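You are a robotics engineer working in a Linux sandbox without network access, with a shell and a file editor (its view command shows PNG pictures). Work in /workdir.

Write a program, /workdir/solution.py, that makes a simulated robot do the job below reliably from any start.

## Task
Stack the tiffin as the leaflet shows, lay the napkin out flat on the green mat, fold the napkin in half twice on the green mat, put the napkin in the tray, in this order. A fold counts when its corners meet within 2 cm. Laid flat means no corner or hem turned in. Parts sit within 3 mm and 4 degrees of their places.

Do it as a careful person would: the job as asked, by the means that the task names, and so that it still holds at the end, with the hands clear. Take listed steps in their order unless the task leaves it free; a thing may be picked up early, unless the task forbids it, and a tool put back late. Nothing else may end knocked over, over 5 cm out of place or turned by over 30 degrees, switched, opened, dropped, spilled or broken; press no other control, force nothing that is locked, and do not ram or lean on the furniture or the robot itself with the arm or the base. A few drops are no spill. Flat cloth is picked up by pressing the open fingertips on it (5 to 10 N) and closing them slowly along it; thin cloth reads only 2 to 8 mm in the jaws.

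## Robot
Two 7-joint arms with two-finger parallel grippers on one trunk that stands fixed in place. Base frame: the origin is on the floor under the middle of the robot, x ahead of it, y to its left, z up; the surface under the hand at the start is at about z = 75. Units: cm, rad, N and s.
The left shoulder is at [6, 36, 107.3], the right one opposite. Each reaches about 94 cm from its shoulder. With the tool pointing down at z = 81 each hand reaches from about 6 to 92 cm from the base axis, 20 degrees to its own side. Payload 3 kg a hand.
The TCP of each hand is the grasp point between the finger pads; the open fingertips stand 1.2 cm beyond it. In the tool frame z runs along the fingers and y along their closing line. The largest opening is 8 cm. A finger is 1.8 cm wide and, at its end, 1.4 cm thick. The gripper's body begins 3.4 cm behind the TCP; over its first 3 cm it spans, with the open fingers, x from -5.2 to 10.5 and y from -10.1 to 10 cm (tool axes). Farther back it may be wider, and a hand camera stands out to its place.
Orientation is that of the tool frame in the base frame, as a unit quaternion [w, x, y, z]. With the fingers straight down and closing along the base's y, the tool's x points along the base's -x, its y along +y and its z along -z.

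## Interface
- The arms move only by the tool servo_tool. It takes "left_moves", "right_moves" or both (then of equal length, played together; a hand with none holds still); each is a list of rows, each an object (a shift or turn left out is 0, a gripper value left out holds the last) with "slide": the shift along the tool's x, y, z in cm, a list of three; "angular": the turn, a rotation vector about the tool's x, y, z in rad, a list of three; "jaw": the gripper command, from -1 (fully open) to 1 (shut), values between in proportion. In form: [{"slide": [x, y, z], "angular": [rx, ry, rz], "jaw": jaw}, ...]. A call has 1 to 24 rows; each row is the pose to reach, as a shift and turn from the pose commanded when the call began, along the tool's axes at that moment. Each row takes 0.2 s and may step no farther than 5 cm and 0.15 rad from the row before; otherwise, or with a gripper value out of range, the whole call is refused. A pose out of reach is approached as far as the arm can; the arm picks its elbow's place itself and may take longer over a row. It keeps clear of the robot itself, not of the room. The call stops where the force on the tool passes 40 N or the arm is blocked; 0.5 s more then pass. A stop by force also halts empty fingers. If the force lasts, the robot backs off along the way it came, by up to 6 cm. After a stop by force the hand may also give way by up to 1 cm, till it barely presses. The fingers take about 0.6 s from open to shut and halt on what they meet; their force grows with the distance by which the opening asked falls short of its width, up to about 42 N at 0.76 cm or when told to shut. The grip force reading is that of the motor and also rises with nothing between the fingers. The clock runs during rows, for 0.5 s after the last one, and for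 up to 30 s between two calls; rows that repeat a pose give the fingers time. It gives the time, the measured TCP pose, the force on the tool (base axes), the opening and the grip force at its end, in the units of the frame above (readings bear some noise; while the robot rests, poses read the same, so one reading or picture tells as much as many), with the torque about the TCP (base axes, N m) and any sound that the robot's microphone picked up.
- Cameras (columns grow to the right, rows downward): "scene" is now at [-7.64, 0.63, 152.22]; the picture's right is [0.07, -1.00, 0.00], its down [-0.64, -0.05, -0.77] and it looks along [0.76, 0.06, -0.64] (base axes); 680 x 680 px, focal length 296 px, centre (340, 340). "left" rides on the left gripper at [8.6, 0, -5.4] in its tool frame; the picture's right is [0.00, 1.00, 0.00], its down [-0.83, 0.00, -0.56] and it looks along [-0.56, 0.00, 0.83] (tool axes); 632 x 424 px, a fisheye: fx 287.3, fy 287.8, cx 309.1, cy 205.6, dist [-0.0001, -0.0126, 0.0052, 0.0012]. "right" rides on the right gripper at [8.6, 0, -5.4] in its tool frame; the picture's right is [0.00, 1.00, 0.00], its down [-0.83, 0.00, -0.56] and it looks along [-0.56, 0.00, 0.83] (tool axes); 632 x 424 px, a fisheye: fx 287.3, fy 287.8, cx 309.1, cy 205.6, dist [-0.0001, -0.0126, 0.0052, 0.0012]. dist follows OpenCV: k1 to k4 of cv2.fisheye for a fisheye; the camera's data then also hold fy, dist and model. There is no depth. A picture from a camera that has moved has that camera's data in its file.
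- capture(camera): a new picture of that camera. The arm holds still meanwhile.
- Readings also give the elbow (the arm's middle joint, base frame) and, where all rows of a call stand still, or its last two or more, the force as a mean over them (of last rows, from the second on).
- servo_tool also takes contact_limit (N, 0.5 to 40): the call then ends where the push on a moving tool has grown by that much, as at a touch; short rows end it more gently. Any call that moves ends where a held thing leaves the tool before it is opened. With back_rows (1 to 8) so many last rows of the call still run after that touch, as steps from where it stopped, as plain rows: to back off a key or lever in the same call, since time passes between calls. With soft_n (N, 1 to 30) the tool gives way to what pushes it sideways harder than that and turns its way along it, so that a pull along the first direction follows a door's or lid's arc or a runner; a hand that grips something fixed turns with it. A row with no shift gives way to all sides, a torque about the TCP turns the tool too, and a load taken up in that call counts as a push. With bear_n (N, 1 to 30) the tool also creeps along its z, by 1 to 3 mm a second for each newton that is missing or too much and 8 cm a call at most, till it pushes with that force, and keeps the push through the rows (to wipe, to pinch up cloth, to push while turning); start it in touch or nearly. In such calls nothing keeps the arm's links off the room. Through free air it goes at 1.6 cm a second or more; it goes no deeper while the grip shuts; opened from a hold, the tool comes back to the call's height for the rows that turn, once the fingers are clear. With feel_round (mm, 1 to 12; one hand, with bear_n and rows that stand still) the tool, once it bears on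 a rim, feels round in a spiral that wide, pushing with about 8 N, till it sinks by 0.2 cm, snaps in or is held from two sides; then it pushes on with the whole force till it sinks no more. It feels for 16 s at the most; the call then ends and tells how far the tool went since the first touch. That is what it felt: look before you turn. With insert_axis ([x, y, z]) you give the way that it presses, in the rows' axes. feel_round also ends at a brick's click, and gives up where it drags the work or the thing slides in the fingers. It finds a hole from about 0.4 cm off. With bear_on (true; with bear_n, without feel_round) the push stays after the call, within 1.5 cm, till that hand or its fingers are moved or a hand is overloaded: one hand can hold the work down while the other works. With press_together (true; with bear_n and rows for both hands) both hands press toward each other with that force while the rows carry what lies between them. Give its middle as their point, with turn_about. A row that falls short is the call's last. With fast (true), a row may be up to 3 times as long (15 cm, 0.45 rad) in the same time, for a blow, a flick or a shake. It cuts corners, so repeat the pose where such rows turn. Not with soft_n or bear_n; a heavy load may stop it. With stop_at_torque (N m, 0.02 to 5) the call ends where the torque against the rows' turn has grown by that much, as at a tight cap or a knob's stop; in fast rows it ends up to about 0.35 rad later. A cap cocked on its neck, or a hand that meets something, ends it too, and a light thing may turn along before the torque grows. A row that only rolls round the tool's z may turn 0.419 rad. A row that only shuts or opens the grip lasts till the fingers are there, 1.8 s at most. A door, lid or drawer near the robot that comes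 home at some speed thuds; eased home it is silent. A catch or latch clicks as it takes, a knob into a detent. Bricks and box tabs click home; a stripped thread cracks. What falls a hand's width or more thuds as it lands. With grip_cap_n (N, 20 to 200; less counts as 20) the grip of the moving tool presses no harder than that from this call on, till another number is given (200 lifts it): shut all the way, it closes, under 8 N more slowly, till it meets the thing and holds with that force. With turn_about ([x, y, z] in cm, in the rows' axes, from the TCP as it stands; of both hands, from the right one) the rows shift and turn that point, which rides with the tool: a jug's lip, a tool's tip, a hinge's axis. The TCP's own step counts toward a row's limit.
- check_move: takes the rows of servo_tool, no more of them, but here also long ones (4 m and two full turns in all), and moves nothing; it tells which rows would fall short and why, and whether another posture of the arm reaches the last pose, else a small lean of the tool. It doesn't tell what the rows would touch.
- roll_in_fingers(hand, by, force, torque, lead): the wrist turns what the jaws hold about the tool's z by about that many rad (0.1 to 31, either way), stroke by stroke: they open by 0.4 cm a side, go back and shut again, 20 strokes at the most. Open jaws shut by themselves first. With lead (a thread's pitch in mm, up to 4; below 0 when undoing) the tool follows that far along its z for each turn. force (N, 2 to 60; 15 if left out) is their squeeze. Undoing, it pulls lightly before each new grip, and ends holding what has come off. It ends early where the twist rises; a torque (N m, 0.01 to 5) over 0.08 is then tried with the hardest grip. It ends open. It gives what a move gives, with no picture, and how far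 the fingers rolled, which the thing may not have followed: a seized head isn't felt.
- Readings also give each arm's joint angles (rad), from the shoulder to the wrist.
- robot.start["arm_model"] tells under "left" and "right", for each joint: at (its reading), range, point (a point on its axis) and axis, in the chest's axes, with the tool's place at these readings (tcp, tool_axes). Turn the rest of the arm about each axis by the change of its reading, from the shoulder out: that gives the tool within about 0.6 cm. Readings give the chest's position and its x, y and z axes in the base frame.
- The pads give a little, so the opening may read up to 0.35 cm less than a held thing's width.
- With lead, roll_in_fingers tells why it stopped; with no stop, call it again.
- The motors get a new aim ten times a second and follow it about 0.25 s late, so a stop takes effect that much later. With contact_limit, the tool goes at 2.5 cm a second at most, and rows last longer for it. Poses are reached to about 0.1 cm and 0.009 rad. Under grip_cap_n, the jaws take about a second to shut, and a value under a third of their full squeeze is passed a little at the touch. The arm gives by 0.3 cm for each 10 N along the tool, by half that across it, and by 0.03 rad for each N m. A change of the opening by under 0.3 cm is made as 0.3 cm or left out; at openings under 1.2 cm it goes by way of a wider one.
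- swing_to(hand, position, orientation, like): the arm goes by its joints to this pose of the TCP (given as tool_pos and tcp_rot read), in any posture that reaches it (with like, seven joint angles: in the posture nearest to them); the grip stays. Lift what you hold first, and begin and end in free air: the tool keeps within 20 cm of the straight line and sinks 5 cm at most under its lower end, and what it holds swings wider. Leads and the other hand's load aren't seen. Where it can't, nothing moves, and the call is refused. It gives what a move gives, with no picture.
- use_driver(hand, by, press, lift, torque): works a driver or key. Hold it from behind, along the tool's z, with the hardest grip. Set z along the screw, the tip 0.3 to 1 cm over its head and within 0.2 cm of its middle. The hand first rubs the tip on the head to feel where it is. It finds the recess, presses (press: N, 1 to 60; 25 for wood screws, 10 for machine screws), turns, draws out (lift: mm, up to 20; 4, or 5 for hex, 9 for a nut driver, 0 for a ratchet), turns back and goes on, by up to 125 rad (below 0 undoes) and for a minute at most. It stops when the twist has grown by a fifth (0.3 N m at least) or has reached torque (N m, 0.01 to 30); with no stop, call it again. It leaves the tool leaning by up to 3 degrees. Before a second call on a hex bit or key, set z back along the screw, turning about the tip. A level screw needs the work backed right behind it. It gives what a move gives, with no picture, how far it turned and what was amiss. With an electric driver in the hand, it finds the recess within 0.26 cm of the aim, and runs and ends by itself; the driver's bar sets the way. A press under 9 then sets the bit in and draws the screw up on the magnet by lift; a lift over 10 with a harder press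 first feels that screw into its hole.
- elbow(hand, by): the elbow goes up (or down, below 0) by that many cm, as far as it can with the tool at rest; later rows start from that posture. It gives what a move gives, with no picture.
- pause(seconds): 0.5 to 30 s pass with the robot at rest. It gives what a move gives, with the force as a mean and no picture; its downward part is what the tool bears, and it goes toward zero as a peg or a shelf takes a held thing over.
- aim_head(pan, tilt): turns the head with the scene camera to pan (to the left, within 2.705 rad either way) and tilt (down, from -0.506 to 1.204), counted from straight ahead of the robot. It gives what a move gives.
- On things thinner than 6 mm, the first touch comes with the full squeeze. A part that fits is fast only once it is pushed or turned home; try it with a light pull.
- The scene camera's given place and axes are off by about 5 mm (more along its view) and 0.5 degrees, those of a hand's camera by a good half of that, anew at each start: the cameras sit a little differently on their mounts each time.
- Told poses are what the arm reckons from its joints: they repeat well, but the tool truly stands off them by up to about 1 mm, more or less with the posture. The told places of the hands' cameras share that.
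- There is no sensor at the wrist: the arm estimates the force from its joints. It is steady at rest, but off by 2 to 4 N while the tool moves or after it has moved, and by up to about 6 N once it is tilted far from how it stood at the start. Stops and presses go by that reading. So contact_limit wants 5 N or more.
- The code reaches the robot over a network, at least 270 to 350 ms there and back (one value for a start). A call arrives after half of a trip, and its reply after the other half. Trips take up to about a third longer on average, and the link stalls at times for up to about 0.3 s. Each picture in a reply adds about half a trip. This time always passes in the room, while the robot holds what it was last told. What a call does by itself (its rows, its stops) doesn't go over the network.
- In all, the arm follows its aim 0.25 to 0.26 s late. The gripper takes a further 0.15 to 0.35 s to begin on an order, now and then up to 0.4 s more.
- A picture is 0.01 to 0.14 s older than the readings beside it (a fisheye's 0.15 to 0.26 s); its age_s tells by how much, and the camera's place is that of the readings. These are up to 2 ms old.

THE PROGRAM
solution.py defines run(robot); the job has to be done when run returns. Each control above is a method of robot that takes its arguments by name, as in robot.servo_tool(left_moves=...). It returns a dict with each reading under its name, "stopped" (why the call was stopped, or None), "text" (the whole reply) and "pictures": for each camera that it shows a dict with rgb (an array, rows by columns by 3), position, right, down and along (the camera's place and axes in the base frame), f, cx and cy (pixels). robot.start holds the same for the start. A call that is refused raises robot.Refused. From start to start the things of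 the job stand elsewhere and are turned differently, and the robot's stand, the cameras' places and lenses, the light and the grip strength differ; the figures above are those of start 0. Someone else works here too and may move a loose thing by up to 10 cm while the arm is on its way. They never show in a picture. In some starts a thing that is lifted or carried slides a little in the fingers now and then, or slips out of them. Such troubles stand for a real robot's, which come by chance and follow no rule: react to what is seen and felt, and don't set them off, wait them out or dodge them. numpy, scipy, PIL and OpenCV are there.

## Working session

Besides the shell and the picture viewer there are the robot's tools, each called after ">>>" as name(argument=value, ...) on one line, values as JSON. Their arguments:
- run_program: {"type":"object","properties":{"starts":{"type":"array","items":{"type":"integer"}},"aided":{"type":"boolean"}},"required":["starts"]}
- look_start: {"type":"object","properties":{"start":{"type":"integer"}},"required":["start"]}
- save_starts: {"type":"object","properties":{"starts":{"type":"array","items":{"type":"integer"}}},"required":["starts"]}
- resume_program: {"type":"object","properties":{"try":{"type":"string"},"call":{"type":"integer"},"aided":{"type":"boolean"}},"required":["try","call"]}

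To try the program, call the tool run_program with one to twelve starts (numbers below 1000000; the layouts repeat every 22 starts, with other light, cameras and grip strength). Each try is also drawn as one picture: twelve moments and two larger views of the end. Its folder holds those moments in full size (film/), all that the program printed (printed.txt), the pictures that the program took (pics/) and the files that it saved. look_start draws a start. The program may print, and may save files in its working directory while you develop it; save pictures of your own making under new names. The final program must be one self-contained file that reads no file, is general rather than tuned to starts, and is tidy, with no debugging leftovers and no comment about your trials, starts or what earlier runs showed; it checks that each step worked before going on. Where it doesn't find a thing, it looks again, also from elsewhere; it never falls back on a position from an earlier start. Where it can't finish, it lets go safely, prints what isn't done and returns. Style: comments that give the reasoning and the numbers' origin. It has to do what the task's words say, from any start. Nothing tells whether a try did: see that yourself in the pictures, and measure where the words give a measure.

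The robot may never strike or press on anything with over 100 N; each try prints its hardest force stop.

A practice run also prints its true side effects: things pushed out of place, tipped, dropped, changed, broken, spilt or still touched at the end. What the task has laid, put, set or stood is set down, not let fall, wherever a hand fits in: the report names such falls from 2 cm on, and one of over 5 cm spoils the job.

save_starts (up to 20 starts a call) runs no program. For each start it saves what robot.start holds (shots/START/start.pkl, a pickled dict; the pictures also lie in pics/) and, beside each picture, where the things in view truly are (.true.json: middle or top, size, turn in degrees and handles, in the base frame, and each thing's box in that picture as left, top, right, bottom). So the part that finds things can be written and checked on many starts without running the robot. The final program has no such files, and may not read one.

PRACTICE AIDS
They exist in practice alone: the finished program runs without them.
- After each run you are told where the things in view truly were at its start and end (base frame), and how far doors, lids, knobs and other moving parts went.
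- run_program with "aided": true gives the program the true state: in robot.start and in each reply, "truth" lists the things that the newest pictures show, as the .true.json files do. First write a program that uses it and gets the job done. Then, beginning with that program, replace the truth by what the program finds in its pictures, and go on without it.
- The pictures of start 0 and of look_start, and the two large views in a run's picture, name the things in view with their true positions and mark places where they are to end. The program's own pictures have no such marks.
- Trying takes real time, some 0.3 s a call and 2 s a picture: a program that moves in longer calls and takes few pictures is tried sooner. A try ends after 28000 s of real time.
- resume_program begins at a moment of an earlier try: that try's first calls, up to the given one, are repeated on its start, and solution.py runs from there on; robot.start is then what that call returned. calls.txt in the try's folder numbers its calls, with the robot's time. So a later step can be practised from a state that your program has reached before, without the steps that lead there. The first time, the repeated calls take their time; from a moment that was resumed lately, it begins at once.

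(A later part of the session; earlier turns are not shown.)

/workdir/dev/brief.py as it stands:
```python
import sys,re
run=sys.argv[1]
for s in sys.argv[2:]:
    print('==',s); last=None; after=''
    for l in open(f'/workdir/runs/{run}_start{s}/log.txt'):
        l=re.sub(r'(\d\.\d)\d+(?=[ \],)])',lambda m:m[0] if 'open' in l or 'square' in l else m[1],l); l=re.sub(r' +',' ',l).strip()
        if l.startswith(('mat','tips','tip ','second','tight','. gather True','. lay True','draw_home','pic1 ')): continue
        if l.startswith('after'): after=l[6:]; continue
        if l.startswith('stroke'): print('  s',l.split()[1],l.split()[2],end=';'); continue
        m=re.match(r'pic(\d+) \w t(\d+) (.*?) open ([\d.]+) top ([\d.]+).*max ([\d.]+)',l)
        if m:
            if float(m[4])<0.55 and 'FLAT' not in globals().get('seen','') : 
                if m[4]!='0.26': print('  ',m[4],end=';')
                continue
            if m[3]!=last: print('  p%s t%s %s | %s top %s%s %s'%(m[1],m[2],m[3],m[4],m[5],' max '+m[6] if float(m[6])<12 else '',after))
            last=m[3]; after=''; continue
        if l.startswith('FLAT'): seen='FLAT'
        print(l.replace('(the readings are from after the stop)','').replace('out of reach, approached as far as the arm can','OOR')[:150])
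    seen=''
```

>>> run_program(starts=[88,96,100,85,93,97,90,94,98,111,91,95], aided=true)

```text
start 88: the program ran to its end; ended at 467 s after 180 calls; force stops 1, the hardest at 40 N; side effects: none; picture: runs/068_start88/film.png
truly, at the start (base frame, cm): rice tin middle [54.9, 39.4, 77.3], turned -90.0 degrees; dal tin middle [72.2, 27.0, 77.3], turned -91.0 degrees; stew tin middle [66.4, 43.2, 77.3], turned -89.0 degrees; tiffin lid middle [85.0, 38.6, 76.7], turned -87.0 degrees; napkin middle [84.3, -33.9, 76.7], its own corners [[83.0, -24.0, 75.3], [88.5, -30.8, 75.1], [91.6, -40.3, 75.1], [76.8, -33.1, 75.1]], 26% lying open; green mat top [66.5, 2.5, 75.2], turned 90.0 degrees; tray top [56.5, -30.0, 75.5], turned -106.0 degrees; tiffin carrier middle [58.7, 27.0, 82.0], turned -90.0 degrees; tray middle [56.5, -30.0, 76.4], turned -106.0 degrees; spice scoop middle [59.0, 58.0, 75.5], turned -20.0 degrees; tiffin leaflet middle [93.7, 4.5, 88.3], turned -90.0 degrees
truly, at the end (base frame, cm): rice tin middle [54.9, 39.4, 77.3], turned -90.0 degrees; dal tin middle [72.2, 27.0, 77.3], turned -91.0 degrees; stew tin middle [66.4, 43.2, 77.3], turned -89.0 degrees; tiffin lid middle [85.0, 38.6, 76.7], turned -87.0 degrees; napkin middle [56.2, -30.0, 76.3], its own corners [[63.4, -24.3, 75.2], [60.1, -26.4, 75.8], [63.1, -25.3, 75.1], [64.3, -26.1, 76.0]], 22% lying open; green mat top [66.5, 2.5, 75.2], turned 90.0 degrees; tray top [53.3, -44.0, 75.5], turned -102.0 degrees; tray middle [53.3, -44.0, 76.4], turned -102.0 degrees; salt cup middle [58.0, 66.5, 77.0], turned -90.0 degrees; spice scoop middle [59.0, 58.0, 75.5], turned -20.0 degrees; turmeric cup middle [58.0, 75.5, 77.0], turned -90.0 degrees

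start 96: the program ran to its end; ended at 538 s after 204 calls; force stops 1, the hardest at 40 N; side effects: none; picture: runs/068_start96/film.png
truly, at the start (base frame, cm): rice tin middle [56.4, 41.8, 77.3], turned -64.0 degrees; dal tin middle [71.3, 27.9, 77.3], turned -89.0 degrees; stew tin middle [71.3, 40.1, 77.3], turned -90.0 degrees; tiffin lid middle [85.7, 38.0, 76.7], turned -92.0 degrees; napkin middle [84.3, -33.9, 76.7], its own corners [[83.0, -24.0, 75.3], [88.5, -30.9, 75.1], [91.6, -40.3, 75.1], [76.7, -33.1, 75.1]], 26% lying open; green mat top [66.5, 2.5, 75.2], turned 90.0 degrees; tray top [61.4, -33.6, 75.5], turned -87.0 degrees; tiffin carrier middle [58.7, 27.0, 82.0], turned -90.0 degrees; tray middle [61.4, -33.6, 76.4], turned -87.0 degrees
truly, at the end (base frame, cm): rice tin middle [56.4, 41.8, 77.3], turned -64.0 degrees; dal tin middle [71.3, 27.9, 77.3], turned -89.0 degrees; stew tin middle [71.3, 40.1, 77.3], turned -90.0 degrees; tiffin lid middle [85.7, 38.0, 76.7], turned -92.0 degrees; napkin middle [60.8, -34.5, 76.3], its own corners [[63.6, -27.2, 75.2], [67.2, -30.9, 76.6], [66.0, -27.2, 75.9], [67.2, -29.3, 75.1]], 21% lying open; green mat top [66.5, 2.5, 75.2], turned 90.0 degrees; tray top [62.5, -48.7, 75.5], turned -86.0 degrees; tray middle [62.5, -48.7, 76.4], turned -86.0 degrees; salt cup middle [58.1, 66.5, 77.0], turned -90.0 degrees; spice scoop middle [59.1, 58.0, 75.5], turned -20.0 degrees; turmeric cup middle [58.1, 75.5, 77.0], turned -90.0 degrees

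start 100: the program ran to its end; ended at 540 s after 198 calls; force stops 2, the hardest at 40 N; side effects: none; picture: runs/068_start100/film.png
truly, at the start (base frame, cm): rice tin middle [45.5, 41.8, 77.3], turned -103.0 degrees; dal tin middle [72.0, 36.9, 77.3], turned -94.0 degrees; stew tin middle [65.0, 52.2, 77.3], turned -55.0 degrees; tiffin lid middle [85.8, 45.4, 76.7], turned -125.0 degrees; napkin middle [84.3, -23.9, 76.7], its own corners [[83.0, -14.0, 75.3], [88.5, -20.9, 75.1], [91.6, -30.3, 75.1], [76.7, -23.1, 75.1]], 26% lying open; green mat top [66.5, 12.5, 75.2], turned 90.0 degrees; tray top [57.9, -19.8, 75.5], turned -97.0 degrees; tray middle [57.9, -19.8, 76.4], turned -97.0 degrees; tiffin carrier middle [58.7, 37.0, 82.0], turned -90.0 degrees
truly, at the end (base frame, cm): rice tin middle [45.5, 41.8, 77.3], turned -103.0 degrees; dal tin middle [72.0, 36.9, 77.3], turned -94.0 degrees; stew tin middle [65.0, 52.2, 77.3], turned -55.0 degrees; tiffin lid middle [85.8, 45.4, 76.7], turned -125.0 degrees; napkin middle [66.1, 10.6, 75.4], its own corners [[53.4, -3.0, 75.3], [52.0, 23.6, 75.3], [78.3, 24.0, 75.3], [78.8, -1.3, 75.6]], 93% lying open; green mat top [66.5, 12.5, 75.2], turned 90.0 degrees; tray top [57.9, -19.8, 75.5], turned -97.0 degrees; tiffin leaflet middle [93.7, 14.5, 88.3], turned -90.0 degrees; tiffin carrier middle [58.7, 37.0, 82.0], turned -90.0 degrees; tray middle [57.9, -19.8, 76.4], turned -97.0 degrees

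start 85: the program ran to its end; ended at 492 s after 195 calls; force stops 1, the hardest at 40 N; side effects: none; picture: runs/068_start85/film.png
truly, at the start (base frame, cm): rice tin middle [54.1, 61.7, 77.3], turned -89.0 degrees; dal tin middle [72.6, 47.0, 77.3], turned -90.0 degrees; stew tin middle [66.7, 62.5, 77.3], turned -98.0 degrees; tiffin lid middle [79.9, 61.8, 76.7], turned -96.0 degrees; napkin middle [84.3, -13.9, 76.7], its own corners [[83.0, -4.0, 75.3], [88.5, -10.9, 75.1], [91.6, -20.3, 75.1], [76.7, -13.1, 75.1]], 26% lying open; green mat top [66.5, 22.5, 75.2], turned 90.0 degrees; tray top [54.8, -12.6, 75.5], turned -121.0 degrees; tray middle [54.8, -12.6, 76.4], turned -121.0 degrees; tiffin carrier middle [58.7, 47.0, 82.0], turned -90.0 degrees
truly, at the end (base frame, cm): rice tin middle [54.1, 61.7, 77.3], turned -89.0 degrees; dal tin middle [72.6, 47.0, 77.3], turned -90.0 degrees; stew tin middle [66.7, 62.5, 77.3], turned -98.0 degrees; tiffin lid middle [79.9, 61.8, 76.7], turned -96.0 degrees; napkin middle [55.1, -12.5, 76.0], its own corners [[63.5, -10.6, 76.5], [63.9, -9.2, 76.3], [63.7, -10.9, 75.8], [63.9, -9.7, 76.1]], 25% lying open; green mat top [66.5, 22.5, 75.2], turned 90.0 degrees; tray top [54.8, -12.7, 75.5], turned -121.0 degrees; tray middle [54.8, -12.7, 76.4], turned -121.0 degrees; tiffin carrier middle [58.7, 47.0, 82.0], turned -90.0 degrees; spice scoop middle [59.1, 78.0, 75.5], turned -20.0 degrees

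start 93: the program ran to its end; ended at 637 s after 245 calls; force stops 1, the hardest at 44 N; side effects: none; picture: runs/068_start93/film.png
truly, at the start (base frame, cm): rice tin middle [52.0, 44.4, 77.3], turned -82.0 degrees; dal tin middle [71.5, 28.4, 77.3], turned -91.0 degrees; stew tin middle [71.7, 40.2, 77.3], turned -88.0 degrees; tiffin lid middle [84.1, 31.9, 76.7], turned -94.0 degrees; napkin middle [84.3, -33.9, 76.7], its own corners [[83.0, -24.0, 75.3], [88.5, -30.8, 75.1], [91.6, -40.3, 75.1], [76.8, -33.1, 75.1]], 26% lying open; green mat top [66.5, 2.5, 75.2], turned 90.0 degrees; tray top [60.7, -29.5, 75.5], turned -99.0 degrees; tray middle [60.7, -29.5, 76.4], turned -99.0 degrees; tiffin carrier middle [58.7, 27.0, 82.0], turned -90.0 degrees
truly, at the end (base frame, cm): rice tin middle [52.0, 44.4, 77.3], turned -82.0 degrees; dal tin middle [71.5, 28.4, 77.3], turned -91.0 degrees; stew tin middle [71.7, 40.2, 77.3], turned -88.0 degrees; tiffin lid middle [84.1, 31.9, 76.7], turned -94.0 degrees; napkin middle [60.6, -30.1, 76.3], its own corners [[67.5, -24.9, 76.1], [67.3, -26.8, 75.8], [67.0, -26.5, 75.8], [67.6, -24.3, 75.1]], 20% lying open; green mat top [66.5, 2.5, 75.2], turned 90.0 degrees; tray top [59.3, -43.6, 75.5], turned -96.0 degrees; tray middle [59.3, -43.6, 76.4], turned -96.0 degrees; salt cup middle [58.0, 66.5, 77.0], turned -90.0 degrees; spice scoop middle [59.0, 58.0, 75.5], turned -20.0 degrees; turmeric cup middle [58.0, 75.5, 77.0], turned -90.0 degrees

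start 97: the program ran to its end; ended at 474 s after 188 calls; force stops 1, the hardest at 43 N; side effects: none; picture: runs/068_start97/film.png
truly, at the start (base frame, cm): rice tin middle [54.0, 51.2, 77.3], turned -81.0 degrees; dal tin middle [71.9, 36.9, 77.3], turned -95.0 degrees; stew tin middle [67.6, 55.0, 77.3], turned -85.0 degrees; tiffin lid middle [86.3, 44.0, 76.7], turned -101.0 degrees; napkin middle [84.3, -23.9, 76.7], its own corners [[83.0, -14.0, 75.3], [88.5, -20.8, 75.1], [91.6, -30.3, 75.1], [76.8, -23.1, 75.1]], 26% lying open; green mat top [66.5, 12.5, 75.2], turned 90.0 degrees; tray top [60.3, -21.1, 75.5], turned -99.0 degrees; tiffin carrier middle [58.7, 37.0, 82.0], turned -90.0 degrees; tray middle [60.3, -21.1, 76.4], turned -99.0 degrees; tiffin leaflet middle [93.7, 14.5, 88.3], turned -90.0 degrees; spice scoop middle [59.0, 68.0, 75.5], turned -20.0 degrees
truly, at the end (base frame, cm): rice tin middle [54.0, 51.2, 77.3], turned -81.0 degrees; dal tin middle [71.9, 36.9, 77.3], turned -95.0 degrees; stew tin middle [67.6, 55.0, 77.3], turned -85.0 degrees; tiffin lid middle [86.3, 44.0, 76.7], turned -101.0 degrees; napkin middle [60.3, -21.1, 76.1], its own corners [[66.4, -16.6, 76.6], [65.7, -14.5, 76.1], [67.2, -15.8, 75.9], [66.9, -15.7, 75.7]], 21% lying open; green mat top [66.5, 12.5, 75.2], turned 90.0 degrees; tray top [58.7, -35.5, 75.5], turned -96.0 degrees; tray middle [58.7, -35.5, 76.4], turned -96.0 degrees; spice scoop middle [59.0, 68.0, 75.5], turned -20.0 degrees; salt cup middle [58.0, 76.5, 77.0], turned -90.0 degrees; turmeric cup middle [58.0, 85.5, 77.0], turned -90.0 degrees

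start 90: the program ran to its end; ended at 542 s after 200 calls; force stops 0; side effects: none; picture: runs/068_start90/film.png
truly, at the start (base frame, cm): rice tin middle [56.4, 43.0, 77.3], turned -68.0 degrees; dal tin middle [72.5, 27.0, 77.3], turned -90.0 degrees; stew tin middle [70.7, 41.3, 77.3], turned -95.0 degrees; tiffin lid middle [84.5, 35.0, 76.7], turned -77.0 degrees; napkin middle [84.3, -33.9, 76.7], its own corners [[83.0, -24.0, 75.3], [88.5, -30.8, 75.1], [91.6, -40.3, 75.1], [76.8, -33.1, 75.1]], 26% lying open; green mat top [66.5, 2.5, 75.2], turned 90.0 degrees; tray top [59.4, -30.8, 75.5], turned -108.0 degrees; tiffin carrier middle [58.7, 27.0, 82.0], turned -90.0 degrees; tray middle [59.4, -30.8, 76.4], turned -108.0 degrees
truly, at the end (base frame, cm): rice tin middle [56.4, 43.0, 77.3], turned -68.0 degrees; dal tin middle [72.5, 27.0, 77.3], turned -90.0 degrees; stew tin middle [70.7, 41.3, 77.3], turned -95.0 degrees; tiffin lid middle [84.5, 35.0, 76.7], turned -77.0 degrees; napkin middle [58.7, -32.5, 76.1], its own corners [[67.3, -28.6, 76.2], [66.1, -30.9, 76.4], [64.7, -25.9, 76.2], [67.4, -28.7, 76.1]], 27% lying open; green mat top [66.5, 2.5, 75.2], turned 90.0 degrees; tray top [59.4, -30.8, 75.5], turned -108.0 degrees; tray middle [59.4, -30.8, 76.4], turned -108.0 degrees; salt cup middle [58.0, 66.5, 77.0], turned -90.0 degrees; turmeric cup middle [58.0, 75.5, 77.0], turned -90.0 degrees; spice scoop middle [59.0, 58.0, 75.5], turned -20.0 degrees

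start 94: the program ran to its end; ended at 430 s after 154 calls; force stops 0; side effects: none; picture: runs/068_start94/film.png
truly, at the start (base frame, cm): rice tin middle [54.4, 50.8, 77.3], turned -113.0 degrees; dal tin middle [72.5, 37.0, 77.3], turned -90.0 degrees; stew tin middle [68.7, 54.4, 77.3], turned -95.0 degrees; tiffin lid middle [86.0, 46.8, 76.7], turned -118.0 degrees; napkin middle [84.3, -23.9, 76.7], its own corners [[83.0, -14.0, 75.3], [88.5, -20.8, 75.1], [91.6, -30.3, 75.1], [76.8, -23.1, 75.1]], 26% lying open; green mat top [66.5, 12.5, 75.2], turned 90.0 degrees; tray top [58.6, -17.7, 75.5], turned -87.0 degrees; tiffin carrier middle [58.7, 37.0, 82.0], turned -90.0 degrees; tray middle [58.6, -17.7, 76.4], turned -87.0 degrees; spice scoop middle [59.0, 68.0, 75.5], turned -20.0 degrees
truly, at the end (base frame, cm): rice tin middle [54.4, 50.8, 77.3], turned -113.0 degrees; dal tin middle [72.5, 37.0, 77.3], turned -90.0 degrees; stew tin middle [68.7, 54.4, 77.3], turned -95.0 degrees; tiffin lid middle [86.0, 46.8, 76.7], turned -118.0 degrees; napkin middle [69.4, 11.0, 75.8], its own corners [[78.8, 21.8, 75.3], [77.0, -2.4, 76.7], [53.5, 6.3, 77.0], [71.0, 24.4, 76.4]], 62% lying open; green mat top [66.5, 12.5, 75.2], turned 90.0 degrees; tray top [58.6, -17.7, 75.5], turned -87.0 degrees; tiffin leaflet middle [92.9, 15.8, 88.3], turned -88.0 degrees; tiffin carrier middle [58.7, 37.0, 82.0], turned -90.0 degrees; tray middle [58.6, -17.7, 76.4], turned -87.0 degrees

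start 98: the program ran to its end; ended at 394 s after 143 calls; force stops 0; side effects: none; picture: runs/068_start98/film.png
truly, at the start (base frame, cm): rice tin middle [44.8, 36.0, 77.3], turned -104.0 degrees; dal tin middle [71.4, 27.9, 77.3], turned -87.0 degrees; stew tin middle [64.9, 40.9, 77.3], turned -107.0 degrees; tiffin lid middle [81.0, 39.8, 76.7], turned -93.0 degrees; napkin middle [84.3, -33.9, 76.7], its own corners [[83.0, -24.0, 75.3], [88.5, -30.8, 75.1], [91.6, -40.3, 75.1], [76.8, -33.1, 75.1]], 26% lying open; green mat top [66.5, 2.5, 75.2], turned 90.0 degrees; tray top [56.2, -30.4, 75.5], turned -97.0 degrees; tiffin carrier middle [58.7, 27.0, 82.0], turned -90.0 degrees; tray middle [56.2, -30.4, 76.4], turned -97.0 degrees; spice scoop middle [59.0, 58.0, 75.5], turned -20.0 degrees
truly, at the end (base frame, cm): rice tin middle [44.8, 36.0, 77.3], turned -104.0 degrees; dal tin middle [71.4, 27.9, 77.3], turned -87.0 degrees; stew tin middle [64.9, 40.9, 77.3], turned -107.0 degrees; tiffin lid middle [81.0, 39.8, 76.7], turned -93.0 degrees; napkin middle [68.0, 3.1, 75.6], its own corners [[74.8, 13.1, 75.3], [59.1, 18.2, 76.1], [53.2, -6.9, 76.5], [73.5, -8.5, 76.0]], 77% lying open; green mat top [66.5, 2.5, 75.2], turned 90.0 degrees; tray top [56.2, -30.4, 75.5], turned -97.0 degrees; tiffin leaflet middle [93.2, 4.2, 88.3], turned -90.0 degrees; tiffin carrier middle [58.7, 27.0, 82.0], turned -90.0 degrees; salt cup middle [58.0, 66.5, 77.0], turned -90.0 degrees; turmeric cup middle [58.0, 75.5, 77.0], turned -90.0 degrees; spice scoop middle [59.0, 58.0, 75.5], turned -20.0 degrees; tray middle [56.2, -30.4, 76.4], turned -97.0 degrees

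start 111: the program ran to its end; ended at 529 s after 202 calls; force stops 0; side effects: none; picture: runs/068_start111/film.png
truly, at the start (base frame, cm): rice tin middle [45.2, 27.4, 77.3], turned -92.0 degrees; dal tin middle [71.9, 16.8, 77.3], turned -93.0 degrees; stew tin middle [69.9, 31.5, 77.3], turned -76.0 degrees; tiffin lid middle [84.2, 28.3, 76.7], turned -78.0 degrees; napkin middle [84.3, -43.9, 76.7], its own corners [[83.0, -34.0, 75.3], [88.5, -40.9, 75.1], [91.6, -50.3, 75.1], [76.7, -43.1, 75.1]], 26% lying open; green mat top [66.5, -7.5, 75.2], turned 90.0 degrees; tray top [60.5, -39.4, 75.5], turned -93.0 degrees; tiffin carrier middle [58.7, 17.0, 82.0], turned -90.0 degrees; tray middle [60.5, -39.4, 76.4], turned -93.0 degrees
truly, at the end (base frame, cm): rice tin middle [45.2, 27.4, 77.3], turned -92.0 degrees; dal tin middle [71.9, 16.8, 77.3], turned -93.0 degrees; stew tin middle [69.9, 31.5, 77.3], turned -76.0 degrees; tiffin lid middle [84.2, 28.3, 76.7], turned -78.0 degrees; napkin middle [59.8, -40.0, 76.3], its own corners [[64.2, -33.1, 75.2], [65.8, -35.8, 76.0], [65.8, -33.5, 75.7], [66.9, -35.0, 75.1]], 21% lying open; green mat top [66.5, -7.5, 75.2], turned 90.0 degrees; tray top [60.7, -53.7, 75.5], turned -90.0 degrees; tray middle [60.7, -53.7, 76.4], turned -90.0 degrees; turmeric cup middle [58.1, 65.5, 77.0], turned -90.0 degrees; salt cup middle [58.1, 56.5, 77.0], turned -90.0 degrees; spice scoop middle [59.1, 48.0, 75.5], turned -20.0 degrees

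start 91: the program ran to its end; ended at 370 s after 130 calls; force stops 0; side effects: none; picture: runs/068_start91/film.png
truly, at the start (base frame, cm): rice tin middle [53.2, 43.3, 77.3], turned -68.0 degrees; dal tin middle [71.3, 28.0, 77.3], turned -91.0 degrees; stew tin middle [69.2, 44.3, 77.3], turned -98.0 degrees; tiffin lid middle [86.0, 34.2, 76.7], turned -83.0 degrees; napkin middle [84.3, -33.9, 76.7], its own corners [[83.0, -24.0, 75.3], [88.5, -30.9, 75.1], [91.6, -40.3, 75.1], [76.7, -33.1, 75.1]], 26% lying open; green mat top [66.5, 2.5, 75.2], turned 90.0 degrees; tray top [59.9, -28.2, 75.5], turned -92.0 degrees; tray middle [59.9, -28.2, 76.4], turned -92.0 degrees; tiffin carrier middle [58.7, 27.0, 82.0], turned -90.0 degrees
truly, at the end (base frame, cm): rice tin middle [53.2, 43.3, 77.3], turned -68.0 degrees; dal tin middle [71.3, 28.0, 77.3], turned -91.0 degrees; stew tin middle [69.2, 44.3, 77.3], turned -98.0 degrees; tiffin lid middle [86.0, 34.2, 76.7], turned -83.0 degrees; napkin middle [70.1, 2.4, 75.9], its own corners [[72.4, -10.2, 78.2], [61.8, -6.2, 77.0], [63.3, 18.0, 75.6], [73.7, 10.2, 76.3]], 58% lying open; green mat top [66.5, 2.5, 75.2], turned 90.0 degrees; tray top [59.9, -28.2, 75.5], turned -92.0 degrees; tiffin leaflet middle [93.7, 4.5, 88.3], turned -90.0 degrees; tiffin carrier middle [58.7, 27.0, 82.0], turned -90.0 degrees; salt cup middle [58.1, 66.5, 77.0], turned -90.0 degrees; tray middle [59.9, -28.2, 76.4], turned -92.0 degrees; turmeric cup middle [58.1, 75.5, 77.0], turned -90.0 degrees; spice scoop middle [59.1, 58.0, 75.5], turned -20.0 degrees

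start 95: the program ran to its end; ended at 412 s after 147 calls; force stops 0; side effects: none; picture: runs/068_start95/film.png
truly, at the start (base frame, cm): rice tin middle [54.2, 51.7, 77.3], turned -97.0 degrees; dal tin middle [72.5, 37.0, 77.3], turned -90.0 degrees; stew tin middle [68.6, 53.9, 77.3], turned -72.0 degrees; tiffin lid middle [84.0, 49.1, 76.7], turned -97.0 degrees; napkin middle [84.3, -23.9, 76.7], its own corners [[83.0, -14.0, 75.3], [88.5, -20.8, 75.1], [91.6, -30.3, 75.1], [76.8, -23.1, 75.1]], 26% lying open; green mat top [66.5, 12.5, 75.2], turned 90.0 degrees; tray top [52.4, -21.6, 75.5], turned -118.0 degrees; tray middle [52.4, -21.6, 76.4], turned -118.0 degrees; salt cup middle [58.0, 76.5, 77.0], turned -90.0 degrees; spice scoop middle [59.0, 68.0, 75.5], turned -20.0 degrees; turmeric cup middle [58.0, 85.5, 77.0], turned -90.0 degrees
truly, at the end (base frame, cm): rice tin middle [54.2, 51.7, 77.3], turned -97.0 degrees; dal tin middle [72.5, 37.0, 77.3], turned -90.0 degrees; stew tin middle [68.6, 53.9, 77.3], turned -72.0 degrees; tiffin lid middle [84.0, 49.1, 76.7], turned -97.0 degrees; napkin middle [69.7, 9.1, 75.9], its own corners [[57.2, 13.1, 75.3], [74.7, -3.0, 76.2], [59.7, 6.9, 75.3], [75.6, 24.2, 75.3]], 44% lying open; green mat top [66.5, 12.5, 75.2], turned 90.0 degrees; tray top [52.4, -21.6, 75.5], turned -118.0 degrees; tiffin leaflet middle [92.8, 15.9, 88.3], turned -89.0 degrees; tiffin carrier middle [58.7, 37.0, 82.0], turned -90.0 degrees; tray middle [52.4, -21.6, 76.4], turned -118.0 degrees
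```

```bash
cd /workdir; python3 dev/brief.py 068 88 96 100 85 93 97
```

```text
== 88
VARIANT 4.5 3.3
> open_up
   0.41;  p13 t139 73.8,14.8,0.9 59.0,15.4,0.8 54.1,-10.0,0.9 72.9,-9.8,0.1 | 0.72 top 4.4 
  p14 t158 73.2,14.6,0.3 59.0,15.4,0.8 54.1,-10.0,0.9 72.9,-9.8,0.1 | 0.74 top 2.5 
> turn_over
near {'left': ([58.9 , 15.2]), 'right': ([ 54.4 , -10.1])} (([ 54.6 -10.3] 0.9) ([ 75.9 -12.9] 0.3) ([78.5 13.7] 0.5) ([58.8 15.2 ] 0.8))
@ gather
  p15 t174 73.2,14.6,0.3 61.4,15.2,0.8 58.0,-10.2,1.2 72.9,-9.8,0.1 | 0.64 top 2.5 
@ lay
  p16 t191 52.7,16.3,0.4 73.1,14.2,0.3 74.2,-10.5,1.1 53.3,-9.6,1.0 | 0.82 top 2.7 
@ sweep
  p17 t200 53.1,16.1,0.4 75.0,14.1,1.4 76.8,-11.3,1.1 53.9,-10.0,1.0 | 0.9 top 1.5 
  p18 t239 53.1,16.1,0.4 80.0,14.7,0.1 79.8,-11.4,1.1 53.9,-10.0,1.0 | 0.97 top 1.5 
square 712.03 1.0 0.19 [0.49 1.48 0.26 0.92] [0.31 1.48 0.26 0.92] 14.54
  s 14 1.4;  p19 t262 53.1,16.1,0.4 80.0,14.7,0.1 79.8,-11.4,1.1 53.3,-10.6,0.7 | 0.97 top 1.5 
square 712.82 1.0 0.17 [0.35 0.69 0.26 0.94] [0.31 0.69 0.26 0.94] 12.81
FLAT 262.0
> fold_across
@ gather
  p20 t278 54.1,15.4,0.4 77.7,15.0,0.1 77.8,-11.5,1.4 58.3,-11.2,1.1 | 0.8 top 2.2 
@ lay
  p21 t286 62.5,13.1,0.1 66.5,13.8,0.3 66.7,-13.5,0.1 66.4,-13.4,0.9 | 0.47 top 2.6 
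@ sweep
  p22 t294 63.2,13.0,0.1 67.4,13.6,0.6 67.3,-13.5,0.1 66.7,-13.5,0.9 | 0.53 top 1.6 
  p23 t343 64.0,13.5,0.1 67.5,13.7,0.6 67.3,-13.5,0.1 66.7,-13.5,0.9 | 0.53 top 1.4 
strip [ 63.5 13.3 66.0 -13.6 77.9 -13.0 77.4 13.3] [27.1 11.9 26.4 13.8] [0.8 0.9 0.3 0.1] 1.85
> fold_along
fold_along right [0. 0. 0. 0.0 0.1 0.0]
@ gather
  p24 t358 65.7,10.4,1.9 68.7,8.6,0.6 67.3,-13.5,0.1 66.4,-13.3,0.9 | 0.44 top 2.2 
@ sweep
  p25 t370 67.7,-14.4,1.5 69.0,-6.5,1.2 67.3,-13.5,0.1 66.2,-13.3,0.9 | 0.26 top 2.8 max 8.0 
  p26 t420 67.2,-15.1,0.1 69.5,-13.6,1.2 67.3,-13.5,0.1 66.0,-13.4,0.9 | 0.28 top 1.9 max 3.5 
quarter [ 64.6 -0.9 66.3 -14.9 81.0 -12.5 78.9 0.1] [14.0 14.9 12.8 14.3] [1.4 1.1 0.5 0.1] 0.3
> put_in_tray
tow right (37 [71.9 -2.3 76.7 0.0 0. -0.0] [ 55.8 -33.1 77.4 2.9 0. 0. ])
@ gather
  p28 t438 67.6,-15.8,-0.1 70.0,-14.1,1.3 67.3,-13.5,0.1 66.1,-13.9,1.0 | 0.23 top 3.0 max 3.9 
!! 453.9 ['stopped in row 3 (right hand): the force on the tool passed its limit at 40 N ; the commanded pose is now the measured one']
  p29 t466 63.4,-24.3,0.0 60.1,-26.4,0.6 63.1,-25.3,-0.1 64.3,-26.1,0.8 | 0.22 top 5.1 max 4.2 
laid [ 49.0 -23.1 49.4 -34.5 62.8 -34.6 64.2 -24.8] [11.4 13.3 9.9 15.3] [1.1 0.3 0.3 1.2] 1.5 ([ 56.7 -30.0] -0.2)
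== 96
VARIANT 4.5 3.3
> open_up
   0.36;   0.45;  p14 t198 52.9,-10.5,0.9 58.8,13.0,0.1 76.0,13.3,0.9 75.1,-10.7,1.5 | 0.69 top 3.2 
> turn_over
near {'left': ([59.0, 12.6]), 'right': ([52.8, -9.3])} (([52.9 -9.3] 0.4) ([ 75.5 -12.0] 0.8) ([78.7 9.1] 0.1) ([76.7 13.3 ] 0.2) ([58.9 12.5] 0.9))
drag {'left': ([59.0, 12.6]), 'right': ([52.8, -9.3])} [-3.2 3.5]
  p15 t219 52.1,-10.2,1.0 55.6,16.0,0.1 79.9,12.6,1.0 75.1,-10.8,1.5 | 0.83 top 2.7 
near {'left': ([55.8 , 15.7]), 'right': ([52.0, -9.7])} (([51.9 -9.4 ] 0.4) ([ 75.9 -11.8] 0.7) ([79.7 12.5] 0.7) ([55.7 15.6] 0.9))
@ gather
  p16 t240 55.0,-10.4,1.2 59.0,14.7,0.0 79.8,12.7,1.0 75.0,-10.8,1.5 | 0.72 top 3.2 
@ lay
  p17 t257 73.4,-12.8,2.3 73.5,14.2,1.0 51.3,14.6,0.2 51.2,-12.0,0.1 | 0.84 top 3.2 
@ sweep
  p18 t265 78.1,-12.4,0.1 77.6,14.1,1.4 52.0,14.9,0.2 51.8,-12.0,0.1 | 0.96 top 1.5 
  p19 t304 78.4,-12.8,0.1 77.9,14.3,1.2 52.0,14.9,0.3 52.2,-12.1,0.1 | 0.96 top 1.3 
square 709.44 1.0 0.2 [0.67 0.9 0.94 0.44] [0.67 0.9 0.94 0.23] 14.72
square 709.44 1.0 0.2 [0.67 0.9 0.94 0.44] [0.67 0.9 0.94 0.23] 14.72
FLAT 304.2
> fold_across
@ gather
  p20 t325 76.4,-13.4,0.1 76.8,14.1,1.3 53.5,15.0,0.3 53.2,-12.2,0.1 | 0.87 top 1.5 
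@ lay
  p21 t333 66.2,-14.2,0.5 64.9,13.2,0.1 64.9,15.0,0.5 62.7,-11.9,0.1 | 0.49 top 2.6 
@ sweep
  p22 t341 66.9,-14.4,0.7 65.0,13.1,0.1 65.0,14.8,0.5 63.4,-12.1,0.1 | 0.53 top 1.5 
  p23 t389 66.9,-14.4,0.8 65.2,13.1,0.1 66.0,14.7,0.6 63.7,-11.9,0.1 | 0.52 top 1.5 
strip [ 65.2 14.7 62.7 -14.2 75.8 -13.3 77.8 12.5] [29.0 13.1 26.0 12.7] [0.8 2.7 0.1 0.0] 2.19
> fold_along
fold_along left [ 0. 0. 0. -0.0 0. -0. ]
@ gather
  p24 t411 66.9,-14.4,0.8 68.9,10.8,0.1 69.6,11.7,1.6 63.7,-11.8,0.1 | 0.44 top 3.4 
@ sweep
  p25 t424 66.7,-14.4,0.3 64.2,-10.9,2.8 64.0,-14.7,1.1 63.7,-11.8,0.1 | 0.27 top 3.0 max 5.0 
  p26 t484 66.7,-14.4,0.2 63.3,-11.2,1.5 64.1,-14.4,0.7 63.4,-11.9,0.1 | 0.28 top 1.8 max 4.8 
quarter [ 63.8 0.7 63.4 -14.0 78.0 -14.3 77.2 -1.5] [14.7 14.5 12.7 13.5] [0.8 0.6 1.1 0.3] 0.4
> put_in_tray
tow right (42 [70.1 -2.3 76.7 -0.1 -0.0 -0.0] [ 61.5 -36.9 77.4 3.2 0. -0. ])
@ gather
  p28 t507 66.6,-14.4,0.1 63.3,-11.6,1.6 64.0,-14.8,0.5 63.3,-12.1,0.1 | 0.22 top 3.2 max 4.6 
!! 524.1 ['stopped in row 4 (right hand): the force on the tool passed its limit at 40 N ; the commanded pose is now the measured one']
  p29 t537 63.6,-27.2,0.0 67.2,-30.9,1.4 66.0,-27.2,0.7 67.2,-29.3,-0.1 | 0.21 top 5.3 max 5.3 
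laid [ 52.0 -29.4 55.4 -39.2 67.8 -36.8 66.2 -27.2] [10.4 12.7 9.7 14.3] [1.4 0.4 0.4 0.5] 1.6 ([ 61.3 -33.6] 0.0)
== 100
VARIANT 4.5 3.3
> open_up
   0.41;   0.48;   0.43;> open_up
   0.35;!! 251.0 ['stopped in row 15 (left hand): the force on the tool passed its limit at 40 N ; the commanded pose is now the measured one']
   0.43;  p17 t349 78.2,0.0,0.3 76.5,25.1,0.7 53.9,25.8,2.0 53.2,2.0,2.0 | 0.88 top 2.3 
> turn_over
near {'left': ([53.7, 26.4]), 'right': ([51.2, 2.1])} (([51.4 1.9] 0.3) ([78.2 0.7] 0.8) ([77. 24.6] 0.4) ([53.7 26.3] 0.7))
!! 366.4 ['stopped in row 16 (left hand): the force on the tool passed its limit at 40 N ; the commanded pose is now the measured one']
@ gather
  p18 t369 78.1,-0.3,0.2 76.4,25.1,0.7 57.6,25.3,1.5 53.9,2.0,1.2 | 0.77 top 2.1 
@ lay
  p19 t387 52.3,-2.9,0.2 51.0,23.5,0.1 73.6,24.1,2.6 72.8,-0.5,2.1 | 0.82 top 3.0 
@ sweep
  p20 t395 53.2,-3.0,0.2 51.8,23.6,0.1 78.4,23.7,0.1 78.8,-0.7,1.2 | 0.9 top 1.8 
  p21 t434 53.3,-3.0,0.2 51.9,23.6,0.1 78.7,24.0,0.1 79.0,-1.5,0.9 | 0.95 top 1.3 
square 671.23 1.0 -0.06 [0.53 1.41 2.59 1.68] [0.53 0.62 2.59 1.68] 34.75
  s 28 2.5;  s 37 2.0;  s 42 1.6;  p22 t497 53.4,-3.0,0.1 52.0,23.6,0.1 78.5,24.0,0.1 79.2,-1.5,0.6 | 0.94 top 1.1 
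square 668.35 0.99 0.08 [0.61 0.84 2.01 1.13] [0.61 0.73 2.01 1.13] 28.72
  s 28 2.0;  s 40 1.1;  p23 t539 53.4,-3.0,0.1 52.0,23.6,0.1 78.3,24.0,0.1 78.8,-1.3,0.4 | 0.93 top 1.1 
square 657.7 0.99 0.06 [0.69 1.1 2.15 1.19] [0.69 0.81 2.15 1.19] 29.53
GIVEUP time
== 85
VARIANT 4.5 5.0
> open_up
   0.38;!! 100.2 ['stopped in row 11 (left hand): the force on the tool passed its limit at 40 N ; the commanded pose is now the measured one']
   0.41;  p14 t195 57.7,37.7,0.2 72.8,33.3,0.5 79.2,8.3,0.1 53.4,11.8,0.8 | 0.79 top 2.8 
> turn_over
near {'left': ([58.1, 37.4]), 'right': ([53.6, 10.8])} (([53.5 11.0] 0.6) ([77.1 8.0] 0.0) ([78.5 9.7] 0.0) ([76.8 32.5 ] 0.5) ([58.1 37.4 ] 0.9))
@ gather
  p15 t217 61.4,36.4,0.1 72.8,33.3,0.5 79.1,8.2,0.1 56.6,11.0,0.1 | 0.66 top 2.8 
@ lay
  p16 t233 73.9,34.2,1.3 50.7,34.1,0.1 51.0,6.9,0.8 74.1,7.7,1.3 | 0.85 top 3.4 
@ sweep
  p17 t242 78.8,33.9,0.3 50.9,34.2,0.1 51.0,6.9,0.8 78.2,6.8,0.4 | 0.99 top 1.3 
  p18 t280 78.1,34.2,0.1 50.9,34.2,0.1 51.0,6.9,0.8 77.7,6.8,0.4 | 0.97 top 1.2 
square 715.01 1.0 0.15 [0.64 0.34 0.36 0.53] [0.57 0.34 0.34 0.32] 13.61
square 715.01 1.0 0.15 [0.64 0.34 0.36 0.53] [0.57 0.34 0.34 0.32] 13.61
FLAT 280.1
> fold_across
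@ gather
  p19 t303 76.5,34.6,0.1 52.3,34.2,0.1 52.6,6.6,0.8 76.9,6.9,0.7 | 0.89 top 1.5 
@ lay
  p20 t310 63.8,34.1,0.1 63.3,33.8,0.1 64.3,6.4,0.8 65.2,6.6,0.3 | 0.46 top 2.6 
@ sweep
  p21 t318 64.6,34.1,0.1 64.0,33.9,0.1 64.8,6.4,0.8 65.7,6.6,0.4 | 0.5 top 1.6 
  p22 t353 64.6,34.1,0.1 64.3,33.8,0.1 65.3,6.4,1.0 65.7,6.6,0.5 | 0.49 top 1.3 
strip [64.3 33.6 65.3 6.5 77.7 7.1 77.1 33.5] [27.0 12.3 26.4 12.7] [0.3 0.1 0.1 0.2] 0.54
> fold_along
fold_along left [0. 0. 0. 0.0 0. 0. ]
@ gather
  p23 t368 66.4,29.2,0.1 65.9,30.3,0.2 65.1,6.7,1.0 65.7,6.6,0.5 | 0.41 top 3.4 
@ sweep
  p24 t380 65.3,7.8,2.3 65.2,5.1,0.8 65.2,6.5,0.6 65.7,6.6,0.3 | 0.26 top 2.3 max 3.1 
  p25 t429 65.4,5.9,1.1 65.7,5.2,0.8 65.2,6.5,0.5 65.7,6.6,0.3 | 0.26 top 1.6 max 1.5 
quarter [64.8 19.1 65.5 5.5 78.9 6.3 77.7 19.6] [13.6 13.4 13.3 12.9] [0.3 0.2 0.0 0.1] 0.25
> put_in_tray
tow left (41 [71.3 17.4 76.7 -3.1 0. -0.0] [ 53.3 -15.4 77.4 -0.4 0. -0. ])
@ gather
  p27 t461 65.0,5.2,0.9 65.3,4.5,0.5 64.9,6.1,0.4 65.5,6.5,0.2 | 0.22 top 2.9 max 2.0 
  p28 t491 63.5,-10.6,1.3 63.9,-9.2,1.1 63.7,-10.9,0.6 63.9,-9.7,0.9 | 0.25 top 3.1 max 1.8 
laid [ 52.1 -3.5 46.2 -14.9 57.8 -20.9 64.3 -9.6] [12.8 13.0 13.0 13.6] [0.3 0.2 0.3 0.5] 0.5 ([ 55.0 -12.6] -0.5)
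== 93
VARIANT 4.5 5.0
> open_up
   0.37;   0.48;  p14 t198 52.9,-11.4,1.0 59.6,14.5,0.3 75.4,14.4,0.8 74.7,-11.9,0.2 | 0.72 top 2.4 
> turn_over
near {'left': ([59.7, 14.4]), 'right': ([ 52.9, -11.1])} (([ 53.0 -11.3 ] 0.8) ([ 76.9 -11.2] 0.4) ([78.6 10.3] 0.1) ([75.9 14.4] 0.3) ([59.7 14.4] 0.
@ gather
  p15 t219 56.3,-11.6,1.3 62.9,12.8,0.1 75.3,14.4,0.9 74.3,-11.9,0.3 | 0.61 top 2.5 
@ lay
  p16 t236 73.7,-12.3,2.5 73.4,14.1,1.1 50.6,12.9,0.3 52.8,-13.8,0.1 | 0.82 top 2.8 
@ sweep
  p17 t245 78.5,-11.9,0.1 77.5,14.1,1.3 50.8,13.0,0.3 53.3,-13.9,0.1 | 0.95 top 1.4 
  p18 t284 78.6,-12.4,0.1 77.6,14.4,0.9 51.1,13.1,0.3 53.3,-13.9,0.1 | 0.95 top 1.5 
square 696.62 1.0 0.15 [0.45 0.51 1.64 0.53] [0.38 0.22 1.64 0.1 ] 18.94
  s 28 1.6;  p19 t306 78.4,-12.0,0.1 77.6,14.3,0.9 51.1,13.1,0.3 53.4,-14.0,0.1 | 0.95 top 1.1 
square 694.44 1.0 0.24 [0.45 0.9 1.49 0.52] [0.44 0.26 1.49 0. ] 19.01
> turn_over
near {'left': ([51.3, 13.1]), 'right': ([ 53.5, -13.5])} (([ 53.5 -13.5] 0.9) ([ 79.6 -11.2] 0.5) ([77.8 14.2] 0.9) ([51.3 13.1] 0.8))
@ gather
  p20 t322 78.4,-12.0,0.1 77.6,14.3,0.9 54.6,13.2,0.0 58.9,-13.4,1.4 | 0.83 top 2.7 
@ lay
  p21 t338 51.5,-11.9,1.3 52.4,15.0,0.1 72.5,14.0,0.7 74.3,-12.8,2.7 | 0.83 top 3.8 
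@ sweep
  p22 t347 51.7,-12.0,1.3 52.6,15.0,0.1 74.9,14.1,1.0 74.4,-13.0,0.1 | 0.89 top 1.3 
  p23 t386 51.6,-11.9,1.2 53.1,15.1,0.1 79.0,13.7,0.7 75.9,-13.1,1.4 | 0.95 top 1.5 
square 708.52 1.0 0.24 [0.48 0.85 1.86 1. ] [0.22 0.85 1.86 1. ] 17.04
  s 28 1.8;  p24 t408 51.6,-11.9,1.2 53.1,15.1,0.1 79.0,13.7,0.7 76.6,-12.9,1.4 | 0.95 top 1.4 
square 709.23 1.0 0.28 [0.52 0.8 0.41 0.95] [0.31 0.8 0.25 0.95] 13.29
FLAT 408.2
> fold_across
@ gather
  p25 t425 53.0,-12.1,1.1 54.9,15.2,0.1 78.0,14.0,0.9 75.6,-13.3,1.5 | 0.88 top 1.5 
@ lay
  p26 t433 65.1,-13.2,1.4 64.3,13.4,0.1 65.1,14.2,0.6 64.9,-13.1,0.1 | 0.44 top 2.5 
@ sweep
  p27 t441 66.5,-13.6,1.4 64.4,12.9,0.1 65.1,13.9,0.5 66.3,-13.6,0.1 | 0.49 top 1.6 
  p28 t489 66.7,-13.7,1.3 64.4,12.9,0.2 65.1,13.9,0.5 66.3,-13.6,0.1 | 0.5 top 1.3 
strip [ 64.3 13.8 65.9 -13.7 78.8 -12.5 77.5 13.8] [27.6 12.9 26.4 13.2 ] [0.8 0.8 0.1 0.2] 0.7
> fold_along
fold_along left [0. 0. 0. 0.0 0.0 0. ]
@ gather
  p29 t511 66.7,-13.7,1.3 67.2,11.8,0.6 68.2,12.0,0.4 66.3,-13.6,0.1 | 0.43 top 2.9 
@ sweep
  p30 t524 66.6,-14.0,1.0 66.0,-13.1,1.4 66.5,-13.2,1.2 66.3,-13.6,0.1 | 0.26 top 2.0 max 1.4 
  p31 t584 66.6,-13.9,0.9 66.2,-12.8,1.1 66.5,-13.0,1.0 66.3,-13.6,0.1 | 0.26 top 1.4 max 1.3 
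quarter [ 64.8 -0.4 66.5 -13.7 78.7 -12.5 77.7 0.5] [13.3 12.3 13.1 12.9] [0.3 0.3 0.1 0.0] 0.47
> put_in_tray
tow right (38 [71.4 -1.9 76.7 0.0 0. -0.0] [ 60.2 -32.7 77.4 3.0 0. 0. ])
@ gather
  p33 t607 66.5,-14.6,0.9 66.3,-13.3,1.0 66.6,-13.5,0.9 66.3,-14.0,0.1 | 0.21 top 2.9 max 1.3 
!! 623.3 ['stopped in row 4 (right hand): the force on the tool passed its limit at 44 N ; the commanded pose is now the measured one']
  p34 t636 67.5,-24.9,0.9 67.3,-26.8,0.6 67.0,-26.5,0.6 67.6,-24.3,-0.1 | 0.2 top 5.1 max 2.6 
laid [ 54.5 -23.3 54.1 -33.1 66.4 -34.8 67.2 -24.4] [ 9.7 12.3 10.4 12.7] [0.1 0.2 0.0 0.3] 1.5 ([ 60.7 -29.4] -0.1)
== 97
VARIANT 4.5 5.0
> open_up
   0.35;   0.36;  p14 t192 50.9,24.2,0.1 78.1,24.9,0.9 78.9,-1.8,0.6 52.5,-1.8,1.0 | 0.97 top 1.7 
> turn_over
near {'left': ([51.4, 24.1]), 'right': ([52.5, -1.7])} (([52.7 -1.9] 0.6) ([78.9 -1.8] 0.8) ([78.5 24.7] 0.8) ([51.3 24.0] 0.9))
@ gather
  p15 t213 55.6,24.2,0.1 78.0,25.0,1.0 78.9,-1.8,0.6 57.4,-0.5,2.3 | 0.85 top 3.1 
@ lay
  p16 t230 73.9,24.7,1.2 51.0,24.5,0.1 51.3,-3.0,1.1 74.2,-0.5,3.7 | 0.85 top 4.0 
@ sweep
  p17 t239 78.7,24.5,1.1 51.5,24.6,0.1 51.8,-3.0,1.0 78.1,-1.6,0.1 | 0.98 top 1.1 
  p18 t277 78.3,24.8,0.7 51.5,24.6,0.1 51.8,-2.9,1.0 77.9,-2.0,0.1 | 0.98 top 1.0 
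square 714.71 1.0 0.26 [0.51 0.52 1.07 0.35] [0.44 0.52 1.07 0.13] 15.94
square 714.71 1.0 0.26 [0.51 0.52 1.07 0.35] [0.44 0.52 1.07 0.13] 15.94
FLAT 277.7
> fold_across
@ gather
  p19 t295 77.1,25.0,0.7 53.0,24.6,0.1 53.5,-3.0,1.1 77.2,-2.1,0.1 | 0.9 top 1.4 
@ lay
  p20 t303 65.3,24.7,0.1 64.2,24.2,0.1 64.8,-3.3,1.6 65.5,-2.2,0.9 | 0.46 top 2.6 
@ sweep
  p21 t311 65.9,24.7,0.1 64.8,24.2,0.1 65.4,-3.2,1.6 66.0,-2.2,0.9 | 0.49 top 1.9 
  p22 t344 65.9,24.7,0.1 65.5,24.3,0.1 65.7,-3.2,1.4 66.1,-2.1,0.9 | 0.49 top 1.4 
strip [65.5 24.3 65.5 -3.3 78.0 -2.6 78.2 23.5] [27.7 12.5 26.1 12.7] [0.4 0.5 0.2 0.3] 0.52
> fold_along
fold_along left [0. 0. 0. 0. 0. 0.]
@ gather
  p23 t359 69.1,22.5,0.1 67.7,21.9,0.5 65.4,-2.5,1.4 66.0,-2.2,0.9 | 0.4 top 2.7 
@ sweep
  p24 t372 67.2,3.2,3.7 66.8,2.4,2.9 65.4,-2.6,1.5 65.8,-2.3,0.9 | 0.25 top 4.3 max 6.5 
  p25 t426 65.6,-3.2,1.3 66.5,-5.1,0.7 65.1,-2.6,1.1 65.6,-2.7,0.6 | 0.26 top 1.6 max 2.9 
quarter [65.3 10.2 65.3 -4.9 79.6 -2.8 78.0 9.8] [15.1 14.3 12.8 12.7] [0.4 1.4 0.1 0.0] 0.44
> put_in_tray
tow right (40 [71.4 8.0 76.8 -0.0 0.1 -0.0] [ 59.9 -24.4 77.4 3.0 0. 0. ])
@ gather
  p27 t443 65.6,-3.9,1.1 66.7,-5.9,0.6 65.3,-3.4,1.0 65.5,-2.8,0.5 | 0.23 top 2.9 max 3.3 
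!! 460.1 ['stopped in row 4 (right hand): the force on the tool passed its limit at 43 N ; the commanded pose is now the measured one']
  p28 t473 66.4,-16.6,1.4 65.7,-14.5,0.9 67.2,-15.8,0.7 66.9,-15.7,0.5 | 0.21 top 4.8 max 2.3 
laid [ 52.7 -15.5 53.7 -26.9 67.3 -23.7 66.8 -14.7] [11.3 13.9 8.9 14.1] [0.7 1.1 0.3 1.0] 0.7 ([ 60.4 -21.2] -0.1)
```

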